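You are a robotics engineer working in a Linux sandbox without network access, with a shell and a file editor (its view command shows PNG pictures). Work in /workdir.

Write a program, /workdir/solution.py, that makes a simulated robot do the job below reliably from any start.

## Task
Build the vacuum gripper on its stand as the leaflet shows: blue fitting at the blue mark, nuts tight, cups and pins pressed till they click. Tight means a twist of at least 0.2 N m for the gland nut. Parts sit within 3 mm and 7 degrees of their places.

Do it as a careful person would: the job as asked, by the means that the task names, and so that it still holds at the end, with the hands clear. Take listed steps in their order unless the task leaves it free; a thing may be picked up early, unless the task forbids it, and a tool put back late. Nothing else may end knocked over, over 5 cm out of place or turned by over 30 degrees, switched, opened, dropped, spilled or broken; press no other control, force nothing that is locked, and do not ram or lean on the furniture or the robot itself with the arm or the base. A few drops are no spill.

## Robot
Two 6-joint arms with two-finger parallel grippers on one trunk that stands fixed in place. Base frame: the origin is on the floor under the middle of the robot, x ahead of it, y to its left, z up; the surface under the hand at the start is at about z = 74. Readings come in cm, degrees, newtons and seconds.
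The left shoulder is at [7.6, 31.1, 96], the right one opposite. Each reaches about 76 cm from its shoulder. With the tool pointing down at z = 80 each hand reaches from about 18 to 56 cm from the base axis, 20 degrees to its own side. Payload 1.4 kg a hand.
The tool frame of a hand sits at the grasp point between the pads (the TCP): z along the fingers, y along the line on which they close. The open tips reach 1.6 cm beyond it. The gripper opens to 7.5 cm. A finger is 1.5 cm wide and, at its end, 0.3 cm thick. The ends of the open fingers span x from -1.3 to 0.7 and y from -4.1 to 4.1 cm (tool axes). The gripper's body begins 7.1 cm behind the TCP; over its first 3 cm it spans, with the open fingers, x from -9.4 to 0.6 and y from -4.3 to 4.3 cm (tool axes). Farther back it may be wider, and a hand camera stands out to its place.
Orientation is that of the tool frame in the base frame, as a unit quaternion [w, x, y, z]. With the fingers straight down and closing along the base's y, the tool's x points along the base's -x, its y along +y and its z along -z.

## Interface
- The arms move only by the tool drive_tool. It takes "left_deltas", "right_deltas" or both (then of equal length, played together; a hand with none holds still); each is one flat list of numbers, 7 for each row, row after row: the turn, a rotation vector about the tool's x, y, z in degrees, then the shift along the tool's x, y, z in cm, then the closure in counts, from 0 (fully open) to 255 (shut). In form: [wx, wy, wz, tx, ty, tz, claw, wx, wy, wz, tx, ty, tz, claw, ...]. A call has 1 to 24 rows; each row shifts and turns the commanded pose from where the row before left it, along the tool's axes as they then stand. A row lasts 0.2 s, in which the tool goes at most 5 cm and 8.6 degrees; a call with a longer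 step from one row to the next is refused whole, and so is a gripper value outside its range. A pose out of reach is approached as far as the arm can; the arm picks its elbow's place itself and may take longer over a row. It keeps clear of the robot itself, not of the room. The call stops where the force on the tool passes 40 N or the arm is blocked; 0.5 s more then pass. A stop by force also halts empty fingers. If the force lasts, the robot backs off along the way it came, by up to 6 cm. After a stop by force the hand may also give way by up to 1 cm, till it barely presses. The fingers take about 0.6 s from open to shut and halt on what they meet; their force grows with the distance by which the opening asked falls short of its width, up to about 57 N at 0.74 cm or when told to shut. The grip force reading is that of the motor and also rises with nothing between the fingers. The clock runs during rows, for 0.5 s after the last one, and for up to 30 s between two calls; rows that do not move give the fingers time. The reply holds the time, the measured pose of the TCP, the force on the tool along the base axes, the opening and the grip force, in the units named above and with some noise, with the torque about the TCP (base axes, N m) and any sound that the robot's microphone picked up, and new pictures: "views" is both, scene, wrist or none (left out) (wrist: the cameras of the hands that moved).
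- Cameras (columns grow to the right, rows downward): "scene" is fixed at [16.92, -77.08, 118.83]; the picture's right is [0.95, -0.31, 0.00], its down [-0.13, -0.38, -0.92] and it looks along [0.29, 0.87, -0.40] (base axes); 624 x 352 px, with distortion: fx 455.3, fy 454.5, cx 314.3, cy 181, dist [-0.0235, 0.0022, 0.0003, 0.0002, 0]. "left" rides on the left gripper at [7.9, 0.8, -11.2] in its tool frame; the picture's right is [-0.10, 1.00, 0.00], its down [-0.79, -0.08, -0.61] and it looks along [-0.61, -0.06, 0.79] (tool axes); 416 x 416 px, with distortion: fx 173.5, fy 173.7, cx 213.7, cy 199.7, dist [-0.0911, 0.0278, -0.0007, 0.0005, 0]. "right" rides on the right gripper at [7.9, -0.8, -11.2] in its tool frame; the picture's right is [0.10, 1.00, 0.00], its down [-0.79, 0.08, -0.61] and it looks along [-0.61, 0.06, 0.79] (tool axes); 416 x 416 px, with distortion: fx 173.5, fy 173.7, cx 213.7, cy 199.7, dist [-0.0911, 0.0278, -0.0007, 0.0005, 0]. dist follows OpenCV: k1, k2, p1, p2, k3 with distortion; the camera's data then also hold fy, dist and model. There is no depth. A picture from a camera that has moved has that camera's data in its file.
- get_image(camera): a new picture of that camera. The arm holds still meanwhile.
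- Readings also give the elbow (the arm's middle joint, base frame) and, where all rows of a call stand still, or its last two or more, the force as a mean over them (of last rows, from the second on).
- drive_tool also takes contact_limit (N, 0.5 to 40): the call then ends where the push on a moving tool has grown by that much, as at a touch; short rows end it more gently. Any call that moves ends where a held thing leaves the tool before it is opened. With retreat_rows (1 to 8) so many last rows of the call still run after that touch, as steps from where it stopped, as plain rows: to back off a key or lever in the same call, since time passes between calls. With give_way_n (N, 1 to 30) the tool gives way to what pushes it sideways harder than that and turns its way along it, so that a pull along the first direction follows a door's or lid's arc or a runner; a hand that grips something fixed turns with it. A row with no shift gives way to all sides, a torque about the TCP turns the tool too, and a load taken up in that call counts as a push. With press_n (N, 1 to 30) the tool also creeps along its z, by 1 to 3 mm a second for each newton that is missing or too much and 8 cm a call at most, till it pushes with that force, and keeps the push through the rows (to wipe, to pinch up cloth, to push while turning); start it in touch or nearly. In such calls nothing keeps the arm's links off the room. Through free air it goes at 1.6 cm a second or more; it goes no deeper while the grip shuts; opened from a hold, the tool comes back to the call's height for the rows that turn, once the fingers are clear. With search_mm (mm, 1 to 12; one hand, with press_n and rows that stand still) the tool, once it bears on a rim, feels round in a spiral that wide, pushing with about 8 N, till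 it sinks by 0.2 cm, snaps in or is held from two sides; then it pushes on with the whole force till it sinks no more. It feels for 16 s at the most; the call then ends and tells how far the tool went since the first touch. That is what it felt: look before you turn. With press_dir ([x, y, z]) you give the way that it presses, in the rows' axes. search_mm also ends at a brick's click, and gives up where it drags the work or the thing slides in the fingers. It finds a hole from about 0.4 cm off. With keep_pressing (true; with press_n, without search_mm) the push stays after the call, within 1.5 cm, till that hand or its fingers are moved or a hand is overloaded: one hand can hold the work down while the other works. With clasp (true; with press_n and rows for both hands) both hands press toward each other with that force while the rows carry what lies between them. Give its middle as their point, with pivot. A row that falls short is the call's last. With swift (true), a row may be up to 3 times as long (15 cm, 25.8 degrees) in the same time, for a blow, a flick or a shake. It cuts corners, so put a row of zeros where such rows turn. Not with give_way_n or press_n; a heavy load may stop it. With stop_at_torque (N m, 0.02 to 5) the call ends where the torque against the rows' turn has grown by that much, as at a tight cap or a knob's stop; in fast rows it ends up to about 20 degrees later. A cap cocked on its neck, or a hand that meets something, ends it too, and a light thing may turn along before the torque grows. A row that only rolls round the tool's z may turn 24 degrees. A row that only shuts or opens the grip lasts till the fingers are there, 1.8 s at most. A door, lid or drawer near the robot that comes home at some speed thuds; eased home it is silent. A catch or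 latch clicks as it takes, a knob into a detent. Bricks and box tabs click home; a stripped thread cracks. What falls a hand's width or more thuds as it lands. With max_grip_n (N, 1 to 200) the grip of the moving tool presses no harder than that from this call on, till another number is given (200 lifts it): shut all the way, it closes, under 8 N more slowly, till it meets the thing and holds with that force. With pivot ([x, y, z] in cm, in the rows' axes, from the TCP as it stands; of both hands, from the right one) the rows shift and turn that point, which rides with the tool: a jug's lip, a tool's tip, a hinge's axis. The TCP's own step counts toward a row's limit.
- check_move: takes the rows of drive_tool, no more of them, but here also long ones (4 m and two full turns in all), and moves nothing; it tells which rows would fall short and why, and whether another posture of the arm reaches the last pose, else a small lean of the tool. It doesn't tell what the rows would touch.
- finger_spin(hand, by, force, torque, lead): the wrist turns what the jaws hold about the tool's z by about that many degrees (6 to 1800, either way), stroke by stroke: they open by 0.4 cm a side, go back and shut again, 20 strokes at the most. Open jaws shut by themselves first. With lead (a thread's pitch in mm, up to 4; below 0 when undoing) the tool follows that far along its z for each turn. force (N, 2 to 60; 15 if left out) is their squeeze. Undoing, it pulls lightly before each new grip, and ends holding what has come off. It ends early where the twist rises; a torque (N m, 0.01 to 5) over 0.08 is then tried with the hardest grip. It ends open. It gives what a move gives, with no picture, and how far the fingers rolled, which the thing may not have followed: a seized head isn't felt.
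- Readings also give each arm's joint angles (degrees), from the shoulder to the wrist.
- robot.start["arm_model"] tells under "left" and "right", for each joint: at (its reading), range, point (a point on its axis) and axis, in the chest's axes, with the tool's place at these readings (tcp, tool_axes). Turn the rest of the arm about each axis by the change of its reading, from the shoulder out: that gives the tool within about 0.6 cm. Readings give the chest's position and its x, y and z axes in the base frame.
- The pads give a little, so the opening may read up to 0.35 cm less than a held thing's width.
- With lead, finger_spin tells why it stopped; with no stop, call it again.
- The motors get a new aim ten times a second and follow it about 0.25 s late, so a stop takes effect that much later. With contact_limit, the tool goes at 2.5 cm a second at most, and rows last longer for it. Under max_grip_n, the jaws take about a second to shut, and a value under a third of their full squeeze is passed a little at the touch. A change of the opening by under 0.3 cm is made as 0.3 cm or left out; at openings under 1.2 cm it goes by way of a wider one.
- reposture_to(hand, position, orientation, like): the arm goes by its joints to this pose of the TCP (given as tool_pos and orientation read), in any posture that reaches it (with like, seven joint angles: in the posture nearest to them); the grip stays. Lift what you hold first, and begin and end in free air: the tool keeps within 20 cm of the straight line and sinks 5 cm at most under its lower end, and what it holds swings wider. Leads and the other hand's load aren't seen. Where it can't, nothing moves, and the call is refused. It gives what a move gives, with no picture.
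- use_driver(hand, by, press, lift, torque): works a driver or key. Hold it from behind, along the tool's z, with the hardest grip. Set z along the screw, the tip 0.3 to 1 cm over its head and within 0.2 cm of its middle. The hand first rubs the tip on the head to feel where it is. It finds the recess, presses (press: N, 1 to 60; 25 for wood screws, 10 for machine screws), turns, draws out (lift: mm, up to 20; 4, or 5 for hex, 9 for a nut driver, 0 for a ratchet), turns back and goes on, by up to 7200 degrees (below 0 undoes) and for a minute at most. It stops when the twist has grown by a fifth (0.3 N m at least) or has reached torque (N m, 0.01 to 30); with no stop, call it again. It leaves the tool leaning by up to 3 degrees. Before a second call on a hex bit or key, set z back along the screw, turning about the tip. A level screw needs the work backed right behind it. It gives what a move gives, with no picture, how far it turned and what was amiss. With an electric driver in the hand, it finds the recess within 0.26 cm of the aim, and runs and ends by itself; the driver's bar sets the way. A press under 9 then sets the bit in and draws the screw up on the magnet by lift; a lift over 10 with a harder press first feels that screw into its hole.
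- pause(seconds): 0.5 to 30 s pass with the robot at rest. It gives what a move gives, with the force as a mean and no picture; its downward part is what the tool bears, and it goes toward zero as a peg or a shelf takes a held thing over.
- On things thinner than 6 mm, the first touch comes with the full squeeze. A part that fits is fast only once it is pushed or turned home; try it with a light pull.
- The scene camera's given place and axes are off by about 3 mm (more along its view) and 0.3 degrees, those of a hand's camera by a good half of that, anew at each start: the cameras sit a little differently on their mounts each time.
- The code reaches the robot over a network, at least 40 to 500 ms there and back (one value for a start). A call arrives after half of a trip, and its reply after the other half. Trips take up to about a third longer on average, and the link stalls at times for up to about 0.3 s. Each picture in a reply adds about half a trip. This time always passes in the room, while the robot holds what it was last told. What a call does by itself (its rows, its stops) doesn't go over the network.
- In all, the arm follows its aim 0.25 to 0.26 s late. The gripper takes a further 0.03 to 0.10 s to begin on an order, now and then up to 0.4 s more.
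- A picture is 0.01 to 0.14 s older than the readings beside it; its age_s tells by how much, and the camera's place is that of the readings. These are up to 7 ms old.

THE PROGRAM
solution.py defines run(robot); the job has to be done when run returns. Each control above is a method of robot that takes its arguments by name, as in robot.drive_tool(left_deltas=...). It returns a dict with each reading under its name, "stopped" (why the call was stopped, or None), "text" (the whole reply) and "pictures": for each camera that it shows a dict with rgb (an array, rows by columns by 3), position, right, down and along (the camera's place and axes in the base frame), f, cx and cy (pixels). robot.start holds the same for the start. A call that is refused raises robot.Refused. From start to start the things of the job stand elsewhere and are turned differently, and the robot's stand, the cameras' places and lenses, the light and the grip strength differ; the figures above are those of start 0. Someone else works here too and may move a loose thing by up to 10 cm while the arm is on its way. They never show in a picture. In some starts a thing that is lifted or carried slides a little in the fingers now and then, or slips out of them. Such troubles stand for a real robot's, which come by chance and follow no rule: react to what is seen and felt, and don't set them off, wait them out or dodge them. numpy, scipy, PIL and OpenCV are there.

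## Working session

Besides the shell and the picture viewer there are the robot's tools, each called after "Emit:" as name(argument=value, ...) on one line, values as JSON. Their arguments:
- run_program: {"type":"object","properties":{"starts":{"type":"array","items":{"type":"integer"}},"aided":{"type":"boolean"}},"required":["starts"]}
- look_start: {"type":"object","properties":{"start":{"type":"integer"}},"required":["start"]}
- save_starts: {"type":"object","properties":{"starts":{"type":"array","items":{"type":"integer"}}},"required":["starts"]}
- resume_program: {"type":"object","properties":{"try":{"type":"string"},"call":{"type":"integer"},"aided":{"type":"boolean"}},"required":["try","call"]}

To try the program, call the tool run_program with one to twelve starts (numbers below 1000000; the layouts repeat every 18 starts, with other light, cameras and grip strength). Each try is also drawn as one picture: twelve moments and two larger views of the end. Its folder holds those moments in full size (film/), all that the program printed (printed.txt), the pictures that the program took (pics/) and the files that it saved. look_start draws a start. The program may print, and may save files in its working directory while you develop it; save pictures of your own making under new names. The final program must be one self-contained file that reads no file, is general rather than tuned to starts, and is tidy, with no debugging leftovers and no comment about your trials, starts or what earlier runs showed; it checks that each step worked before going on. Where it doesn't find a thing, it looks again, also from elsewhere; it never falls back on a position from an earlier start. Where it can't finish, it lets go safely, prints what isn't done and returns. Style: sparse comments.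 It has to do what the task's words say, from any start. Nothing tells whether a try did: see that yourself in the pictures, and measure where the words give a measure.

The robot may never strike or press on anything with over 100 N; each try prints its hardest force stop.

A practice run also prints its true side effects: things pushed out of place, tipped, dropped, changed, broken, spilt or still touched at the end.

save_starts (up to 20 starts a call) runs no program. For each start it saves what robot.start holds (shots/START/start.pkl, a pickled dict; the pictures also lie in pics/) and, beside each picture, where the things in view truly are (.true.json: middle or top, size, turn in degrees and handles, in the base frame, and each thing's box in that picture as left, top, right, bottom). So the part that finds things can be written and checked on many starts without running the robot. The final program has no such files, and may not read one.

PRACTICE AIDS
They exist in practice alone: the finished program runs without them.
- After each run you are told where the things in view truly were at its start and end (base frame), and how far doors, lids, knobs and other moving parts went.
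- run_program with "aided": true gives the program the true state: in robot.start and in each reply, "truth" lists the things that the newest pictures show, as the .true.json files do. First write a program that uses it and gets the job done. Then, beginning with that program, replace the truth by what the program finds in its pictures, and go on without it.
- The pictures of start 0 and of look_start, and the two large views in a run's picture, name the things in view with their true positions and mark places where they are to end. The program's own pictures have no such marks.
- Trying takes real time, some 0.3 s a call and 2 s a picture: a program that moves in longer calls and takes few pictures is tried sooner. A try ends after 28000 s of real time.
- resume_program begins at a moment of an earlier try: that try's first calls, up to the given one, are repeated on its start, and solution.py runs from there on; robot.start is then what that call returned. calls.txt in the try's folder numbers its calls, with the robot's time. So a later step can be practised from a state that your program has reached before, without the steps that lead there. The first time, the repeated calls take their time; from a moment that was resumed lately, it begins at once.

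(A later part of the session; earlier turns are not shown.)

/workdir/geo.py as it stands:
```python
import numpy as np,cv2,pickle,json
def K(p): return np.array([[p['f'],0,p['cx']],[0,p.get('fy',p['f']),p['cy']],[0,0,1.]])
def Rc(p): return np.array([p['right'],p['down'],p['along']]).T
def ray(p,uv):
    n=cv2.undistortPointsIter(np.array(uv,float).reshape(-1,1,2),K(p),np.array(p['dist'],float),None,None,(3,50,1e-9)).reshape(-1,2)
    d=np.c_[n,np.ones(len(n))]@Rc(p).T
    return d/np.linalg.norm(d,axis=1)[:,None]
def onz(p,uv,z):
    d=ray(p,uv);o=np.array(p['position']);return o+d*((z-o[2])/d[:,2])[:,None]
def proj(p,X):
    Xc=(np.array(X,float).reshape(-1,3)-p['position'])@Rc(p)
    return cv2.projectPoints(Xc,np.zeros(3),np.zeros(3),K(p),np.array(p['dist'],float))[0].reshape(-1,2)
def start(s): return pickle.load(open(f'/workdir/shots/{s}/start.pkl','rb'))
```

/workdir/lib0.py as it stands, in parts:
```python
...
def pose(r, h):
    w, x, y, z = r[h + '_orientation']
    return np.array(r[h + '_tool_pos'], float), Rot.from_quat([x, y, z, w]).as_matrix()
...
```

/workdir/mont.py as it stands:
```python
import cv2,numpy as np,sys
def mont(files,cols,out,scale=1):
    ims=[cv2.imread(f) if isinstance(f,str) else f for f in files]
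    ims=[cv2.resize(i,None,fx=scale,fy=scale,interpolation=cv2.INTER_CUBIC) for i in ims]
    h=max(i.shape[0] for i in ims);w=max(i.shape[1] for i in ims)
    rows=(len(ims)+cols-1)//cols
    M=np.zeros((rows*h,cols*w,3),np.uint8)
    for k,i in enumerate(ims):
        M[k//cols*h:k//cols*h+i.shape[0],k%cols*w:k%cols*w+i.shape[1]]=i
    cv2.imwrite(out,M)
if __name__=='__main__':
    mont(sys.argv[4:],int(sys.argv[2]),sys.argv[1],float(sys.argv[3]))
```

View /workdir/v/a.png

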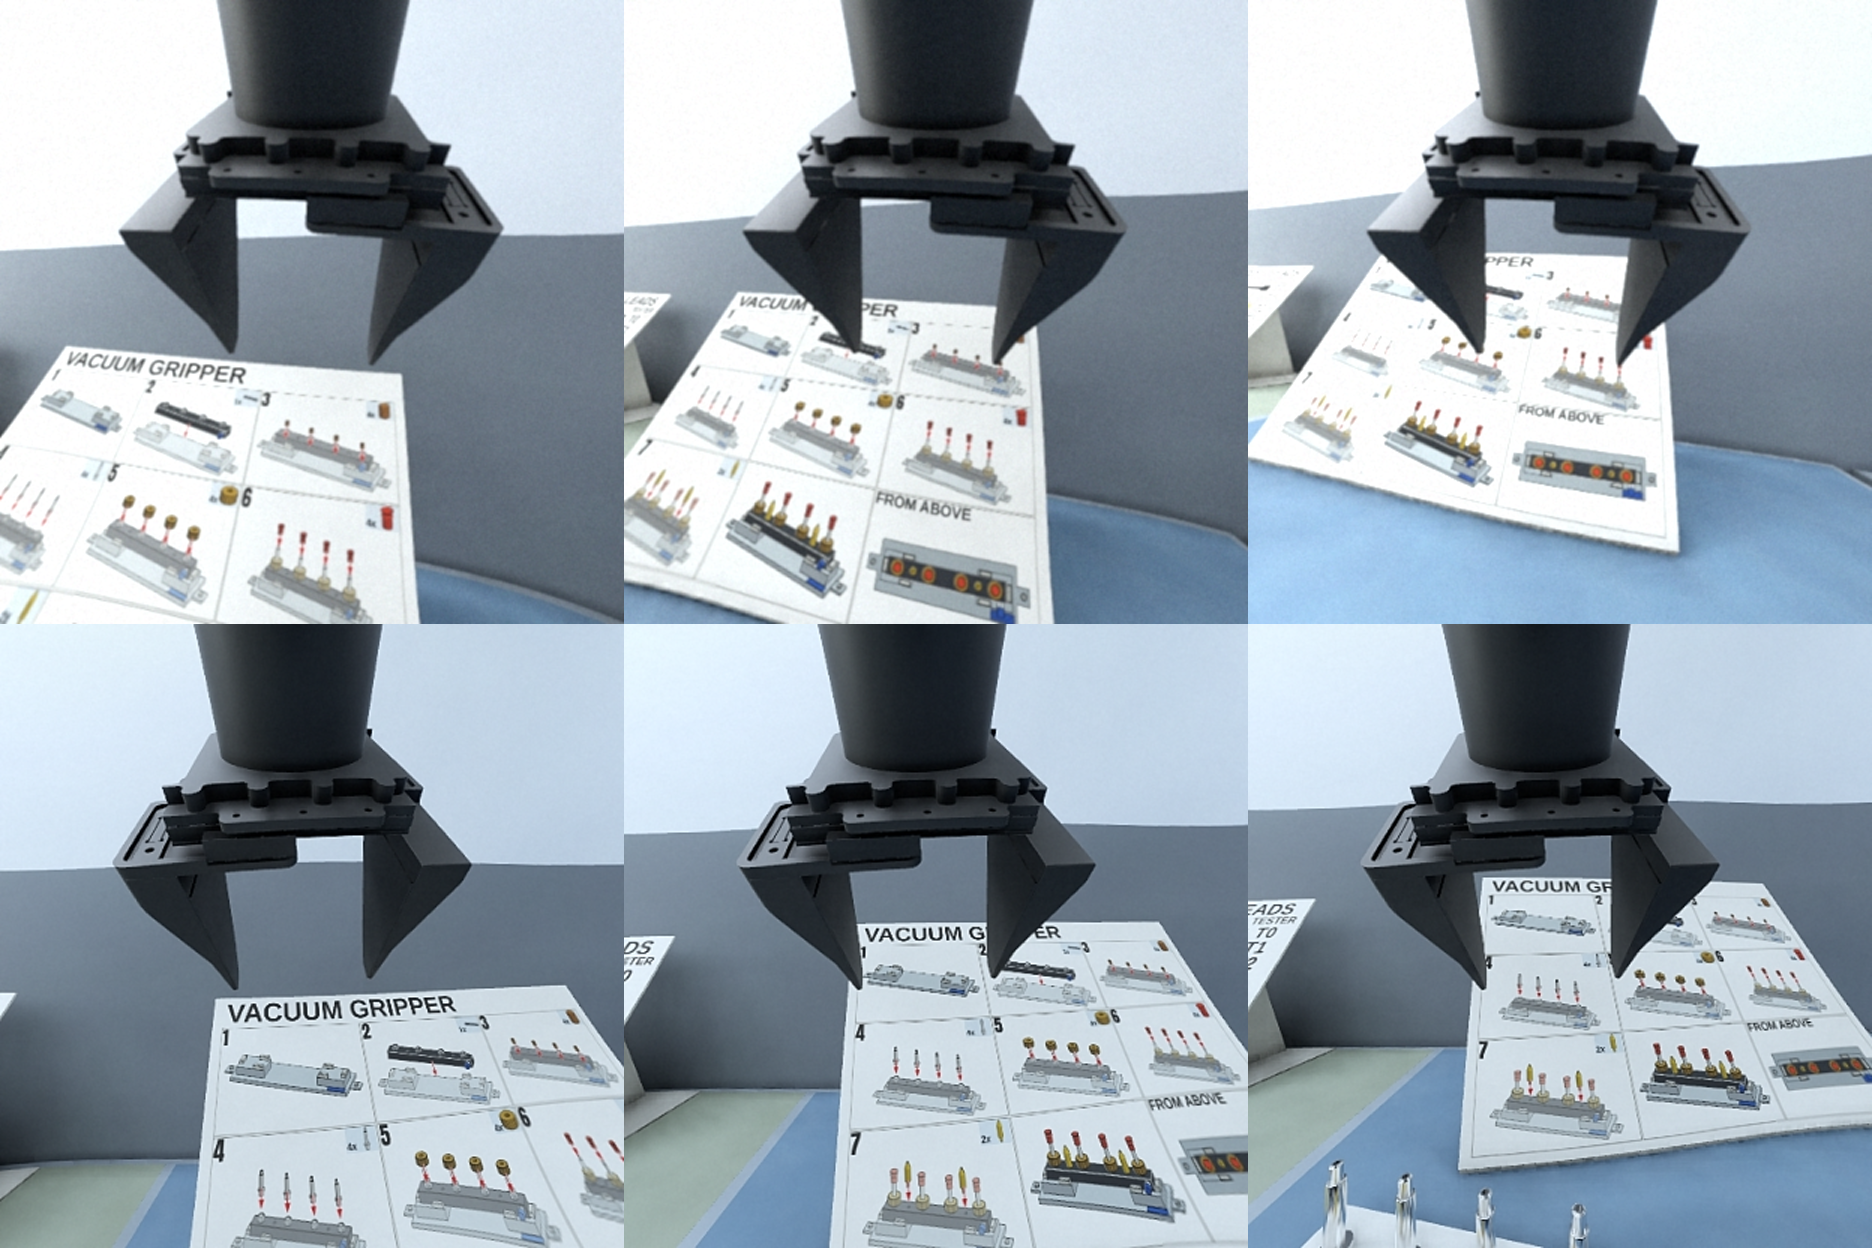

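```bash
cd /workdir; python3 - <<'E'
import cv2,pickle
from mont import mont
d='runs/003_start0/pics/'
fs=['026_right','027_right','040_left','041_left']
mont([cv2.imread(d+f+'.png')[:290][::-1,::-1] for f in fs],2,'v/a.png',2.2)
L=pickle.load(open('runs/003_start0/log.pkl','rb'))
print(L[-1].keys())
names={}
for r in L:
    for t in r.get('truth',[]): names[t['name']]=t
for n,t in names.items(): print(t)
E
```

```text
dict_keys(['stopped', 'text', 'clock', 'left_tool_pos', 'left_orientation', 'left_ft_force', 'left_mean force', 'left_wrist_torque', 'left_gripper_width', 'left_grasp_force', 'left_joint angles', 'left_elbow', 'right_tool_pos', 'right_orientation', 'right_ft_force', 'right_mean force', 'right_wrist_torque', 'right_gripper_width', 'right_grasp_force', 'right_joint angles', 'right_elbow', "left joints allow a turn about the tool's z of", 'chest position', 'chest axes', 'truth', 'pictures'])
{'name': 'gripper manifold', 'centre': [31.5, 8.1, 75.5], 'size': [22.4, 4.7, 3.0], 'yaw': 91.0, 'tilt': 0, 'foot_top_z': [74.0, 77.0]}
{'name': 'cup stem', 'centre': [52.6, 22.3, 77.3], 'size': [1.4, 1.4, 5.3], 'yaw': -102.0, 'tilt': 0, 'foot_top_z': [74.7, 80.0]}
{'name': 'gland nut', 'centre': [40.8, -30.3, 75.5], 'size': [2.6, 2.6, 1.4], 'yaw': -104.0, 'tilt': 0, 'foot_top_z': [74.8, 76.2]}
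{'name': 'suction cup', 'centre': [46.4, -31.8, 75.8], 'size': [1.6, 1.6, 2.0], 'yaw': -104.0, 'tilt': 0, 'foot_top_z': [74.8, 76.8]}
{'name': 'centring pin', 'centre': [49.9, 31.0, 77.1], 'size': [1.2, 1.2, 5.0], 'yaw': -102.0, 'tilt': 0, 'foot_top_z': [74.6, 79.6]}
{'name': 'red plug', 'centre': [29.0, 54.2, 74.6], 'size': [1.3, 1.3, 5.6], 'yaw': 177.0, 'tilt': 90, 'foot_top_z': [74.0, 75.3]}
{'name': 'gripper leaflet', 'centre': [72.6, 10.1, 87.3], 'size': [42.0, 19.3, 26.5], 'yaw': -85.0, 'tilt': 0, 'foot_top_z': [74.0, 100.5]}
{'name': 'cup board', 'centre': [45.2, -24.0, 74.7], 'size': [19.0, 11.0, 1.4], 'yaw': -104.0, 'tilt': 0, 'foot_top_z': [74.0, 75.4]}
{'name': 'bronze filter', 'centre': [44.7, 28.1, 76.4], 'size': [0.9, 0.9, 1.2], 'yaw': -102.0, 'tilt': 0, 'foot_top_z': [75.8, 77.0]}
{'name': 'stem rack', 'centre': [49.5, 29.1, 74.9], 'size': [16.0, 13.0, 1.8], 'yaw': -102.0, 'tilt': 0, 'foot_top_z': [74.0, 75.8]}
```

View /workdir/v/a.png

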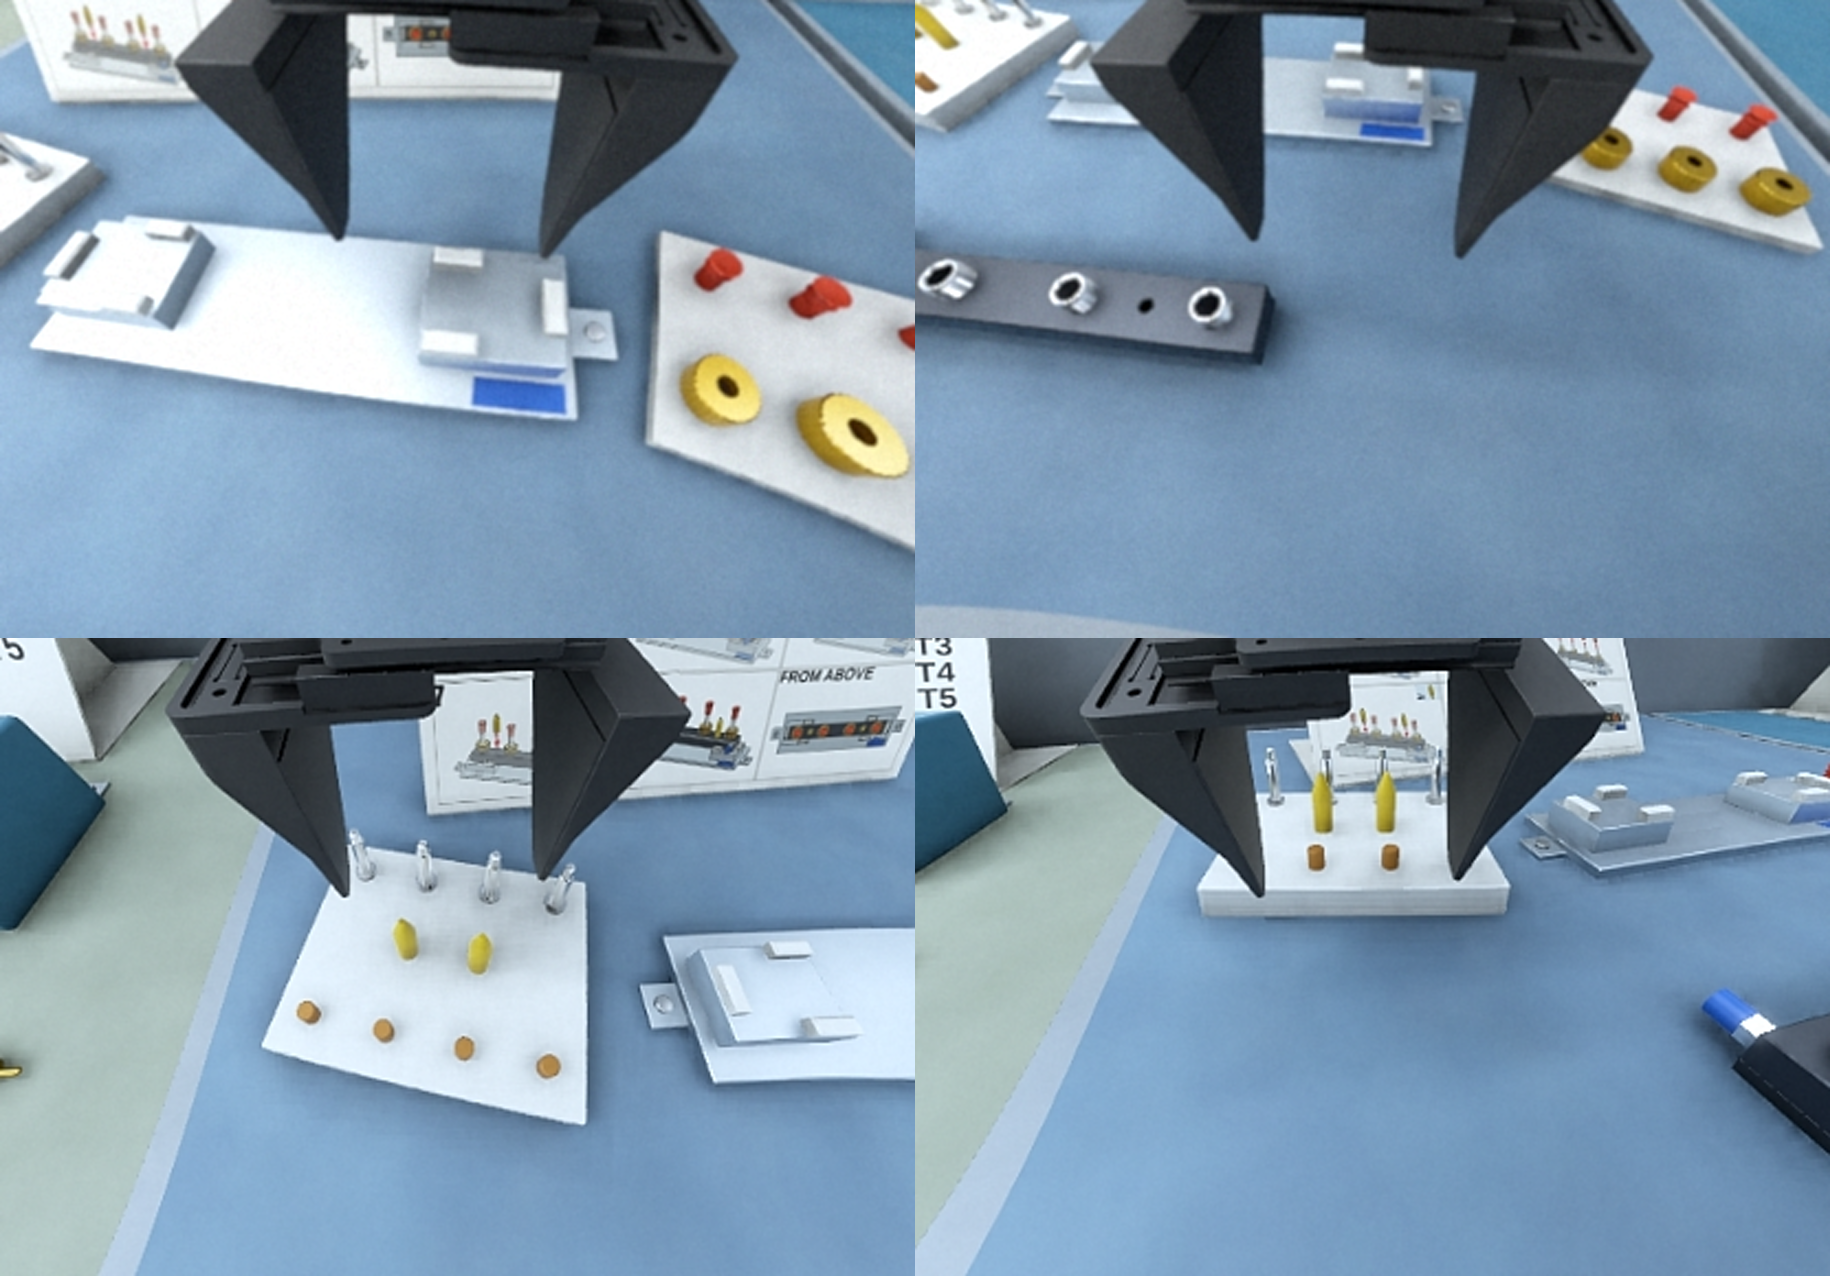

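```bash
cd /workdir; python3 - <<'E'
from geo import *
from mont import mont
ims=[]
S=3.2
xs=np.arange(85,10,-1/S);ys=np.arange(55,-48,-1/S)
X,Y=np.meshgrid(xs,ys,indexing='ij')
for s in range(18):
    p=start(s)['pictures']['scene']
    uv=proj(p,np.c_[X.ravel(),Y.ravel(),np.full(X.size,74.6)]).reshape(*X.shape,2).astype(np.float32)
    im=cv2.remap(p['rgb'][...,::-1].copy(),uv[...,0],uv[...,1],cv2.INTER_LINEAR)
    for b in (30,-30):
        for r,c in ((48,(0,255,0)),(59,(0,0,255))):
            cv2.circle(im,(int((55-b)*S),int((85-6)*S)),int(r*S),c,1,cv2.LINE_AA)
    cv2.putText(im,str(s),(3,15),0,.6,(0,255,255),2)
    ims.append(im)
mont(ims,5,'v/a.png')
E
```

```text
(no output)
```

View /workdir/v/a.png

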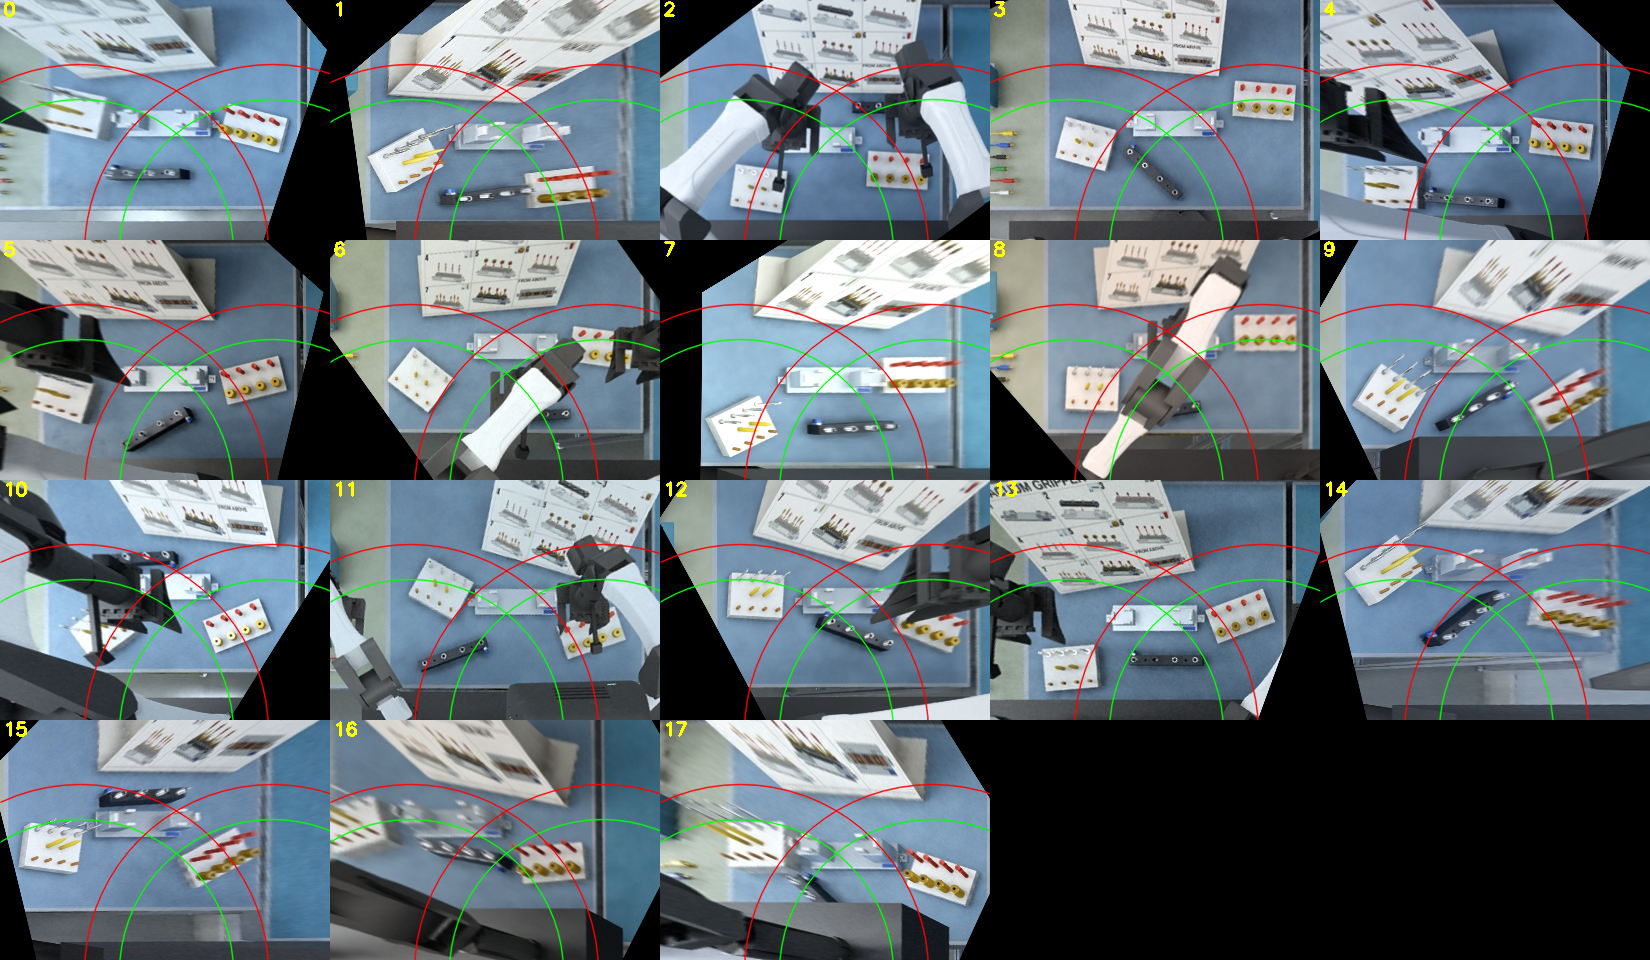

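```bash
cd /workdir
cat > kin.py <<'E'
import numpy as np
import cv2
from scipy.spatial.transform import Rotation

DOWN = np.diag([-1.0, 1.0, -1.0])
UP = np.array([0.0, 0.0, 1.0])


def rot(v):
    return cv2.Rodrigues(np.radians(np.asarray(v, float)))[0]


def rotvec(R):
    return np.degrees(Rotation.from_matrix(R).as_rotvec())


def rz(a):
    return rot([0, 0, a])


def unit(v):
    return v / np.maximum(np.linalg.norm(v, axis=-1, keepdims=True), 1e-12)


def wrap(a):
    return (a + 180.0) % 360.0 - 180.0


def aim(heading, tilt):
    return rz(heading) @ rot([0, -tilt, 0]) @ DOWN


class Kinematics:
    JOINTS = [0, 1, 3, 4, 5, 6]

    def __init__(self, start, side):
        m = start['arm_model'][side]
        origin, axes = np.array(start['chest position']), np.array(start['chest axes']).T
        self.at = np.array(m['at'])[self.JOINTS]
        self.range = np.array(m['range'])[self.JOINTS]
        self.point = np.array(m['point'])[self.JOINTS] @ axes.T + origin
        self.axis = unit(np.array(m['axis'])[self.JOINTS] @ axes.T)
        self.tcp = axes @ np.array(m['tcp']) + origin
        self.tool = Rotation.from_matrix(axes @ np.array(m['tool_axes']).T).as_matrix()
        P, A = self.point, self.axis
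        self.base = P[0, :2]
        self.shoulder = np.linalg.norm(P[1, :2] - self.base), P[1, 2]
        wrist = P[4] + A[4] * ((P[5] - P[4]) @ A[4])
        self.links = [np.linalg.norm(v) for v in (P[2] - P[1], P[3] - P[2], wrist - P[3])]
        self.offset = self.tool.T @ (self.tcp - wrist)
        mirror = np.sign(A[0, 2])
        self.sign = np.array([mirror, 1, 1, 1, mirror, mirror])
        self.zero = np.zeros(6)
        self.zero = self.at - self.inverse(self.tcp, self.tool)

    def chain(self, q):
        R, t, points, axes = np.eye(3), np.zeros(3), [], []
        for p, a, d in zip(self.point, self.axis, q - self.at):
            points.append(R @ p + t)
            axes.append(R @ a)
            R = R @ rot(a * d)
            t = points[-1] - R @ p
        return R @ self.tcp + t, R @ self.tool, np.array(points), np.array(axes)

    def forward(self, q):
        return self.chain(q)[:2]

    def jacobian(self, q):
        p, _, points, axes = self.chain(q)
        return np.vstack([np.cross(axes, p - points).T, axes.T])

    def inverse(self, p, R):
        a, b, c = self.links
        wrist = p - R @ self.offset
        yaw = np.arctan2(*(wrist[:2] - self.base)[::-1])
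        out = np.array([np.cos(yaw), np.sin(yaw), 0.0])
        side = np.array([-out[1], out[0], 0.0])
        z = R[:, 2]
        pitch = np.arctan2(z @ out, z[2]) % (2 * np.pi)
        r = (wrist[:2] - self.base) @ out[:2] - c * np.sin(pitch) - self.shoulder[0]
        h = wrist[2] - c * np.cos(pitch) - self.shoulder[1]
        cos = (r * r + h * h - a * a - b * b) / (2 * a * b)
        if abs(cos) > 1:
            return None
        elbow = np.arccos(cos)
        upper = np.arctan2(r, h) - np.arctan2(b * np.sin(elbow), a + b * cos)
        hinge = np.cos(pitch) * out - np.sin(pitch) * UP
        roll = np.arctan2(-hinge @ R[:, 1], hinge @ R[:, 0])
        raw = [yaw, upper, elbow, pitch - upper - elbow, -np.arcsin(z @ side), roll]
        return self.zero + self.sign * np.degrees(raw)

    def margin(self, q):
        return -99.0 if q is None else min((q - self.range[:, 0]).min(), (self.range[:, 1] - q).min(), q[2] - self.zero[2])


def read_pose(reply, side):
    w, x, y, z = reply[side + '_orientation']
    return np.array(reply[side + '_tool_pos'], float), Rotation.from_quat([x, y, z, w]).as_matrix()
E
python3 - <<'E'
from kin import *
import pickle,geo
np.set_printoptions(precision=2,suppress=True,linewidth=200)
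st=geo.start(0)
L=pickle.load(open('runs/003_start0/log.pkl','rb'))
for side in ('left','right'):
    k=Kinematics(st,side);print(k.links,k.offset,k.zero,k.shoulder)
    for r in (L[-5:] if side=='left' else L[:10]):
        p,R=read_pose(r,side);q=np.array(r[side+'_joint angles'])[k.JOINTS]
        pf,Rf=k.forward(q)
        c=r['pictures'][side]
        print(k.inverse(p,R)-q,pf-p,rotvec(Rf@R.T),R.T@(c['position']-p),rotvec(R.T@geo.Rc(c)))
E
```

```text
[np.float64(26.40459619081496), np.float64(25.225514860949815), np.float64(7.391768207108743)] [ 4.41 -0.   16.63] [ -0.    -0.    13.74 -13.74  90.    -0.  ] (np.float64(1.9972981750354653), np.float64(96.0))
[-0.    0.16 -0.35  0.31  0.01 -0.02] [-0.01  0.   -0.  ] [-0.04 -0.12  0.01] [  7.87   0.79 -11.23] [-28.51 -31.35  91.52]
[ 0.03  0.08 -0.11  0.04 -0.01 -0.08] [-0.03  0.03  0.01] [-0.05 -0.02  0.08] [  7.85   0.81 -11.25] [-28.43 -31.3   91.56]
[-0.09  0.01 -0.04 -0.02 -0.14 -0.11] [-0.03 -0.03 -0.01] [0.01 0.03 0.09] [  7.88   0.76 -11.23] [-28.47 -31.2   91.59]
[-0.03  0.05 -0.06  0.02 -0.06 -0.07] [-0.   -0.    0.02] [ 0.06 -0.02  0.04] [  7.87   0.79 -11.28] [-28.34 -31.35  91.6 ]
[-0.05  0.   -0.05 -0.05 -0.04  0.01] [-0.05 -0.02 -0.02] [ 0.04  0.1  -0.04] [  7.86   0.84 -11.29] [-28.32 -31.41  91.64]
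[np.float64(26.396670244559253), np.float64(25.222600976108712), np.float64(7.401814122028957)] [ 4.4  -0.   16.63] [ -0.     0.01  13.75 -13.76  90.    -0.01] (np.float64(1.9997249810911506), np.float64(96.0))
[ 0.05 -0.21  0.4  -0.24  0.06 -0.01] [ 0.02 -0.04 -0.04] [ 0.01  0.06 -0.01] [  7.85  -0.77 -11.24] [-30.49 -27.52  80.94]Traceback (most recent call last):
  File "<stdin>", line 12, in <module>
TypeError: unsupported operand type(s) for -: 'NoneType' and 'float'
```

```bash
cd /workdir; cat > devlog.py <<'E'

import pickle as _pk
class Rec:
    def __init__(s, robot):
        s._r = robot; s.start = robot.start; s.Refused = robot.Refused; s.log = [('start', {}, s._slim(robot.start))]
    def _slim(s, r):
        if not isinstance(r, dict): return r
        d = dict(r)
        d['pictures'] = {k: {**{a: b for a, b in p.items() if a != 'rgb'}, 'png': cv2.imencode('.png', p['rgb'])[1]} for k, p in (r.get('pictures') or {}).items()}
        return d
    def note(s, **kw): s.log[-1][1].update({'_' + k: v for k, v in kw.items()})
    def __getattr__(s, n):
        f = getattr(s._r, n)
        def g(**kw):
            r = f(**kw); s.log.append((n, dict(kw), s._slim(r))); return r
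        return g
    def save(s): _pk.dump(s.log, open('log.pkl', 'wb'))
E
cat > exp_arm.py <<'E'

np.set_printoptions(precision=2, suppress=True, linewidth=200)
class Arm:
    def __init__(s, robot, h):
        s.robot, s.h = robot, h
        s.r = robot.start
        s.k = Kinematics(s.r, h)
        s.p, s.R = read_pose(s.r, h)
        s.claw = 0
    def go(s, p, R=None, views=None, step=3., hold=0, **kw):
        R = s.R if R is None else R
        p = np.array(p, float)
        q0, q1 = s.k.inverse(s.p, s.R), s.k.inverse(p, R)
        n = 1
        while True:
            path = [(s.p, s.R)] + [s.k.forward(q0 + (q1 - q0) * i / n) for i in range(1, n)] + [(p, R)]
            rows = [list(rotvec(a[1].T @ b[1])) + list(a[1].T @ (b[0] - a[0])) + [s.claw] for a, b in zip(path, path[1:])]
            if all(np.linalg.norm(r[:3]) < 8 and np.linalg.norm(r[3:6]) < step for r in rows): break
            n += 1
        rows += [[0] * 6 + [s.claw]] * hold
        for i in range(0, len(rows), 24):
            a = {s.h + '_deltas': [float(x) for r in rows[i:i + 24] for x in r]}
            if views and i + 24 >= len(rows): a['views'] = views
            s.r = s.robot.drive_tool(**a, **kw)
        s.p, s.R = p, R
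        s.robot.note(cmd=(s.h, p, R))
        pm, Rm = read_pose(s.r, s.h)
        if s.r['stopped'] or np.linalg.norm(pm - p) > 1.5: print(s.h, 'go', p, 'err', pm - p, rotvec(Rm @ R.T), s.r['stopped'])
        return s.r
E
cat kin.py devlog.py exp_arm.py > solution.py; cat >> solution.py <<'E'
def run(robot):
    robot = Rec(robot)
    rng = np.random.default_rng(1)
    T = robot.start['truth']
    def c(n): return np.mean([t['centre'] for t in T if t['name'] == n], 0)
    man = c('gripper manifold'); rack = (c('cup stem') + c('bronze filter')) / 2; board = (c('gland nut') + c('suction cup')) / 2
    stand = {31.5: (46, 3), 24.5: (42, 0), 25.1: (41, 3), 27.9: (41, -1), 29.5: (42, 3), 41.5: (57, 2)}[round(man[0], 1)]
    A = {h: Arm(robot, h) for h in ('left', 'right')}
    print(robot.check_move(left_deltas=[0, 0, 0, -40, 0, 0, 0])['text'])
    for h, sg in (('left', 1), ('right', -1)): A[h].go([28, 38 * sg, 97], aim(0, 5))
    for h, sg in (('left', 1), ('right', -1)):
        a = A[h]
        for hd, p in ((-20, [30, 25, 100]), (-40, [33, 10, 100]), (0, [40, 20, 100])):
            a.go([p[0], p[1] * sg, p[2]], aim(hd * sg, 15), views='wrist', hold=2)
        for cen, z0, sp, n in ((rack if sg > 0 else board, 84 if sg > 0 else 81, (3, 5), 7), (stand, 81.5, (2, 11), 9), (man, 81, (2, 10), 9)):
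            for i in range(n):
                for tries in range(500):
                    p = np.array([cen[0] + 2 + rng.uniform(-1, 1) * sp[0], cen[1] + (2 * i / (n - 1) - 1) * sp[1], z0 + rng.choice([0, 0, 1, 5])])
                    az = np.degrees(np.arctan2(*(p[:2] - a.k.base)[::-1]))
                    R = aim(az + rng.uniform(-85, 85), rng.uniform(-5, 32))
                    if a.k.margin(a.k.inverse(p, R)) > 8: break
                else: continue
                if np.linalg.norm(p[:2] - rack[:2]) < 22: p[2] = max(p[2], 84)
                if i == 0: a.go(p + [0, 0, 3], R) if a.k.margin(a.k.inverse(p + [0, 0, 3], R)) > 2 else None
                a.go(p, R, views='wrist', hold=3)
        a.go([30, 15 * sg, 92], aim(0, 5))
        a.go([28, 38 * sg, 97], aim(0, 5))
        for cl in (100, 170, 210, 255):
            a.claw = cl; r = a.go(a.p, hold=4, views='wrist'); print(cl, r[h + '_gripper_width'], r[h + '_grasp_force'])
    robot.get_image(camera='scene')
    robot.save()
E
```

```text
(no output)
```

Emit:
run_program(starts=[0,5,7], aided=true)

```text
start 0: the program ran to its end; ended at 207 s after 78 calls; force stops 0; side effects: none; picture: runs/004_start0/film.png
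truly, at the start (base frame, cm): gripper manifold middle [31.5, 8.1, 75.5], turned 91.0 degrees; bronze filter middle [46.4, 35.9, 76.4], turned -102.0 degrees; cup stem middle [55.2, 34.0, 77.3], turned -102.0 degrees; bronze filter middle [45.5, 32.0, 76.4], turned -102.0 degrees; cup stem middle [54.3, 30.1, 77.3], turned -102.0 degrees; bronze filter middle [44.7, 28.1, 76.4], turned -102.0 degrees; cup stem middle [53.5, 26.2, 77.3], turned -102.0 degrees; bronze filter middle [43.8, 24.2, 76.4], turned -102.0 degrees; cup stem middle [52.6, 22.3, 77.3], turned -102.0 degrees; gland nut middle [44.3, -16.4, 75.5], turned -104.0 degrees; suction cup middle [49.9, -17.8, 75.8], turned -104.0 degrees; gland nut middle [43.1, -21.0, 75.5], turned -104.0 degrees; suction cup middle [48.7, -22.5, 75.8], turned -104.0 degrees; gland nut middle [41.9, -25.7, 75.5], turned -104.0 degrees; suction cup middle [47.6, -27.1, 75.8], turned -104.0 degrees; gland nut middle [40.8, -30.3, 75.5], turned -104.0 degrees
truly, at the end (base frame, cm): gripper manifold middle [31.5, 8.1, 75.5], turned 91.0 degrees; cup stem middle [54.3, 30.1, 77.3], turned -102.0 degrees; cup stem middle [53.5, 26.2, 77.3], turned -102.0 degrees; cup stem middle [52.6, 22.3, 77.3], turned -102.0 degrees; gland nut middle [44.3, -16.4, 75.5], turned -104.0 degrees; suction cup middle [49.9, -17.8, 75.8], turned -104.0 degrees; gland nut middle [43.1, -21.0, 75.5], turned -104.0 degrees; suction cup middle [48.7, -22.5, 75.8], turned -104.0 degrees; gland nut middle [41.9, -25.7, 75.5], turned -104.0 degrees; suction cup middle [47.6, -27.1, 75.8], turned -104.0 degrees; gland nut middle [40.8, -30.3, 75.5], turned -104.0 degrees; suction cup middle [46.4, -31.8, 75.8], turned -104.0 degrees; centring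 pin middle [49.9, 31.0, 77.1], turned -102.0 degrees; centring pin middle [49.1, 27.1, 77.1], turned -102.0 degrees; red plug middle [29.0, 54.2, 74.6], turned 177.0 degrees; white plug middle [25.3, 55.4, 74.6], turned 177.0 degrees
left hand would fall short: row 1 (row 1: joint 4 at its end (1 is at the shoulder); short by 25.1 cm and 0.0 degrees; no clear posture reaches the last pose from here)
100 4.6 0.1
170 2.5 0.0
210 1.3 0.2
255 0.0 43.8
100 4.6 0.2
170 2.5 0.1
210 1.3 0.0
255 0.0 44.2

start 5: the program ran to its end; ended at 213 s after 77 calls; force stops 0; side effects: none; picture: runs/004_start5/film.png
truly, at the start (base frame, cm): gripper manifold middle [25.1, 4.5, 75.5], turned -60.0 degrees; bronze filter middle [34.2, 40.3, 76.4], turned -109.0 degrees; cup stem middle [42.7, 37.4, 77.3], turned -109.0 degrees; bronze filter middle [32.9, 36.5, 76.4], turned -109.0 degrees; cup stem middle [41.4, 33.6, 77.3], turned -109.0 degrees; bronze filter middle [31.6, 32.7, 76.4], turned -109.0 degrees; cup stem middle [40.1, 29.8, 77.3], turned -109.0 degrees; bronze filter middle [30.3, 28.9, 76.4], turned -109.0 degrees; cup stem middle [38.8, 26.0, 77.3], turned -109.0 degrees; gland nut middle [36.7, -18.3, 75.5], turned -76.0 degrees; suction cup middle [42.4, -16.9, 75.8], turned -76.0 degrees; gland nut middle [37.9, -22.9, 75.5], turned -76.0 degrees; suction cup middle [43.5, -21.6, 75.8], turned -76.0 degrees; gland nut middle [39.0, -27.6, 75.5], turned -76.0 degrees; suction cup middle [44.6, -26.2, 75.8], turned -76.0 degrees; gland nut middle [40.1, -32.3, 75.5], turned -76.0 degrees
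truly, at the end (base frame, cm): gripper manifold middle [25.1, 4.5, 75.5], turned -60.0 degrees; bronze filter middle [34.2, 40.3, 76.4], turned -109.0 degrees; bronze filter middle [32.9, 36.5, 76.4], turned -109.0 degrees; cup stem middle [41.4, 33.6, 77.3], turned -109.0 degrees; bronze filter middle [31.6, 32.7, 76.4], turned -109.0 degrees; cup stem middle [40.1, 29.8, 77.3], turned -109.0 degrees; bronze filter middle [30.3, 28.9, 76.4], turned -109.0 degrees; cup stem middle [38.8, 26.0, 77.3], turned -109.0 degrees; gland nut middle [36.7, -18.3, 75.5], turned -76.0 degrees; suction cup middle [42.4, -16.9, 75.8], turned -76.0 degrees; gland nut middle [37.9, -22.9, 75.5], turned -76.0 degrees; suction cup middle [43.5, -21.6, 75.8], turned -76.0 degrees; gland nut middle [39.0, -27.6, 75.5], turned -76.0 degrees; suction cup middle [44.6, -26.2, 75.8], turned -76.0 degrees; gland nut middle [40.1, -32.3, 75.5], turned -76.0 degrees; suction cup middle [45.8, -30.9, 75.8], turned -76.0 degrees
left hand would fall short: row 1 (row 1: joint 4 at its end (1 is at the shoulder); short by 31.9 cm and 0.0 degrees; no clear posture reaches the last pose from here)
100 4.61 0.1
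170 2.5 0.1
210 1.31 0.0
255 0.0 45.1
100 4.61 0.0
170 2.5 0.0
210 1.31 0.0
255 0.0 45.0

start 7: the program ran to its end; ended at 224 s after 78 calls; force stops 0; side effects: none; picture: runs/004_start7/film.png
truly, at the start (base frame, cm): gripper manifold middle [27.9, -3.1, 75.5], turned 93.0 degrees; bronze filter middle [20.8, 33.8, 76.4], turned -64.0 degrees; cup stem middle [28.9, 37.7, 77.3], turned -64.0 degrees; bronze filter middle [22.6, 30.2, 76.4], turned -64.0 degrees; cup stem middle [30.7, 34.1, 77.3], turned -64.0 degrees; bronze filter middle [24.3, 26.6, 76.4], turned -64.0 degrees; cup stem middle [32.4, 30.5, 77.3], turned -64.0 degrees; bronze filter middle [26.1, 23.0, 76.4], turned -64.0 degrees; cup stem middle [34.2, 26.9, 77.3], turned -64.0 degrees; gland nut middle [40.4, -16.8, 75.5], turned -90.0 degrees; suction cup middle [46.2, -16.7, 75.8], turned -90.0 degrees; gland nut middle [40.5, -21.6, 75.5], turned -90.0 degrees; suction cup middle [46.3, -21.5, 75.8], turned -90.0 degrees; gland nut middle [40.5, -26.4, 75.5], turned -90.0 degrees; suction cup middle [46.3, -26.3, 75.8], turned -90.0 degrees; gland nut middle [40.6, -31.2, 75.5], turned -90.0 degrees
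truly, at the end (base frame, cm): gripper manifold middle [27.9, -3.1, 75.5], turned 93.0 degrees; bronze filter middle [20.8, 33.8, 76.4], turned -64.0 degrees; cup stem middle [28.9, 37.7, 77.3], turned -64.0 degrees; bronze filter middle [22.6, 30.2, 76.4], turned -64.0 degrees; cup stem middle [30.7, 34.1, 77.3], turned -64.0 degrees; bronze filter middle [24.3, 26.6, 76.4], turned -64.0 degrees; cup stem middle [32.4, 30.5, 77.3], turned -64.0 degrees; bronze filter middle [26.1, 23.0, 76.4], turned -64.0 degrees; cup stem middle [34.2, 26.9, 77.3], turned -64.0 degrees; gland nut middle [40.4, -16.8, 75.5], turned -90.0 degrees; suction cup middle [46.2, -16.7, 75.8], turned -90.0 degrees; gland nut middle [40.5, -21.6, 75.5], turned -90.0 degrees; suction cup middle [46.3, -21.5, 75.8], turned -90.0 degrees; gland nut middle [40.5, -26.4, 75.5], turned -90.0 degrees; suction cup middle [46.3, -26.3, 75.8], turned -90.0 degrees; gland nut middle [40.6, -31.2, 75.5], turned -90.0 degrees
left hand would fall short: row 1 (row 1: joint 4 at its end (1 is at the shoulder); short by 28.1 cm and 0.0 degrees; no clear posture reaches the last pose from here)
100 4.61 0.0
170 2.51 0.1
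210 1.3 0.0
255 0.0 44.2
100 4.61 0.0
170 2.51 0.0
210 1.3 0.1
255 0.0 44.4
```

```bash
cd /workdir; cat >> geo.py <<'E'
def load(d):
    L=pickle.load(open(f'/workdir/runs/{d}/log.pkl','rb'))
    for n,kw,r in L:
        if isinstance(r,dict):
            for p in r.get('pictures',{}).values(): p['rgb']=cv2.imdecode(p['png'],1)
    return L
E
python3 - <<'E'
from kin import *
import geo
from mont import mont
np.set_printoptions(precision=2,suppress=True,linewidth=200)
for d in ('004_start0','004_start5','004_start7'):
  L=geo.load(d)
  for side in ('left','right'):
    k=Kinematics(L[0][2],side);E=[];T=[];D=[];qp=k.at
    for n,kw,r in L:
        if '_cmd' in kw and kw['_cmd'][0]==side:
            _,p,R=kw['_cmd'];qc=k.inverse(p,R);q=np.array(r[side+'_joint angles'])[k.JOINTS]
            if r['pictures']:
                J=k.jacobian(q);w=np.r_[np.array(r[side+'_ft_force'])/100,r[side+'_wrist_torque']]
                E.append(qc-q);T.append(-J.T@w);D.append(np.sign(qc-qp))
            qp=qc
    E,T,D=np.array(E),np.array(T),np.array(D)
    print(d,side,'Kp',np.array([np.polyfit(np.radians(E[:,j]),T[:,j],1)[0] for j in range(6)]),'corr',np.array([np.corrcoef(E[:,j],T[:,j])[0,1] for j in range(6)]))
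    F=[np.polyfit(D[:-4,j],E[:-4,j],1) for j in range(6)]
    print('   fric deg',np.array(F)[:,0],'bias',np.array(F)[:,1],'res',np.array([np.std(E[:-4,j]-np.polyval(F[j],D[:-4,j])) for j in range(6)]),'tau',np.median(T*D,0))
L=geo.load('004_start0')
print(L[-1][2].keys())
ims=[r['pictures']['left']['rgb'][:280,:,::-1][::-1,::-1].copy() for n,kw,r in L[1:] if 'left' in r['pictures']]
for i,m in enumerate(ims): cv2.putText(m,str(i),(3,15),0,.6,(0,255,255),2)
mont(ims[:28]+ims[-2:],5,'v/a.png',0.9)
E
```

```text
004_start0 left Kp [-13.78   4.74  43.45 -61.51   3.13  11.96] corr [-0.08  0.03  0.14 -0.3   0.19  0.59]
   fric deg [0.03 0.25 0.13 0.3  0.43 0.6 ] bias [ 0.06 -0.15  0.17 -0.1  -0.02 -0.05] res [0.09 0.2  0.33 0.25 0.19 0.24] tau [ 0.   -0.1   1.68 -0.54  0.    0.09]
004_start0 right Kp [  5.86 -52.2   -4.82 -73.47  10.82  11.03] corr [ 0.03 -0.3  -0.02 -0.3   0.55  0.48]
   fric deg [0.06 0.3  0.15 0.35 0.45 0.59] bias [-0.05  0.04 -0.2   0.11 -0.08 -0.02] res [0.08 0.15 0.37 0.25 0.23 0.17] tau [ 0.01 -0.43  1.97 -1.47  0.05  0.03]
004_start5 left Kp [ 14.15 -17.22  30.92 -57.82  -0.02   5.38] corr [ 0.16 -0.23  0.24 -0.48 -0.    0.36]
   fric deg [0.   0.2  0.03 0.44 0.41 0.61] bias [-0.03 -0.09  0.24 -0.25 -0.05 -0.08] res [0.17 0.44 0.75 0.4  0.25 0.27] tau [ 0.09 -0.13  1.2  -0.43  0.    0.02]
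004_start5 right Kp [ 19.26 -11.99  68.74 -49.88   9.08   7.74] corr [ 0.16 -0.11  0.24 -0.35  0.53  0.37]
   fric deg [0.06 0.31 0.04 0.45 0.43 0.45] bias [ 0.   -0.03 -0.02 -0.04  0.02  0.09] res [0.1  0.22 0.38 0.33 0.21 0.19] tau [ 0.12 -0.19  1.7  -0.98  0.03  0.04]
004_start7 left Kp [-21.68 -21.37 137.59 -54.52   5.9    1.12] corr [-0.16 -0.16  0.39 -0.37  0.28  0.06]
   fric deg [-0.    0.25  0.11  0.39  0.44  0.47] bias [-0.06 -0.19  0.12 -0.04  0.   -0.04] res [0.12 0.19 0.27 0.3  0.18 0.24] tau [ 0.01 -0.21  1.45 -0.61  0.02  0.  ]
004_start7 right Kp [ -8.94 -22.73  70.21 -69.11   5.47   8.01] corr [-0.13 -0.13  0.24 -0.44  0.36  0.52]
   fric deg [0.04 0.24 0.06 0.41 0.34 0.65] bias [ 0.05  0.09 -0.2   0.05  0.01  0.01] res [0.18 0.16 0.33 0.26 0.21 0.23] tau [ 0.05  0.    0.76 -0.43  0.    0.06]
dict_keys(['stopped', 'text', 'taken', 'truth', 'pictures'])
```

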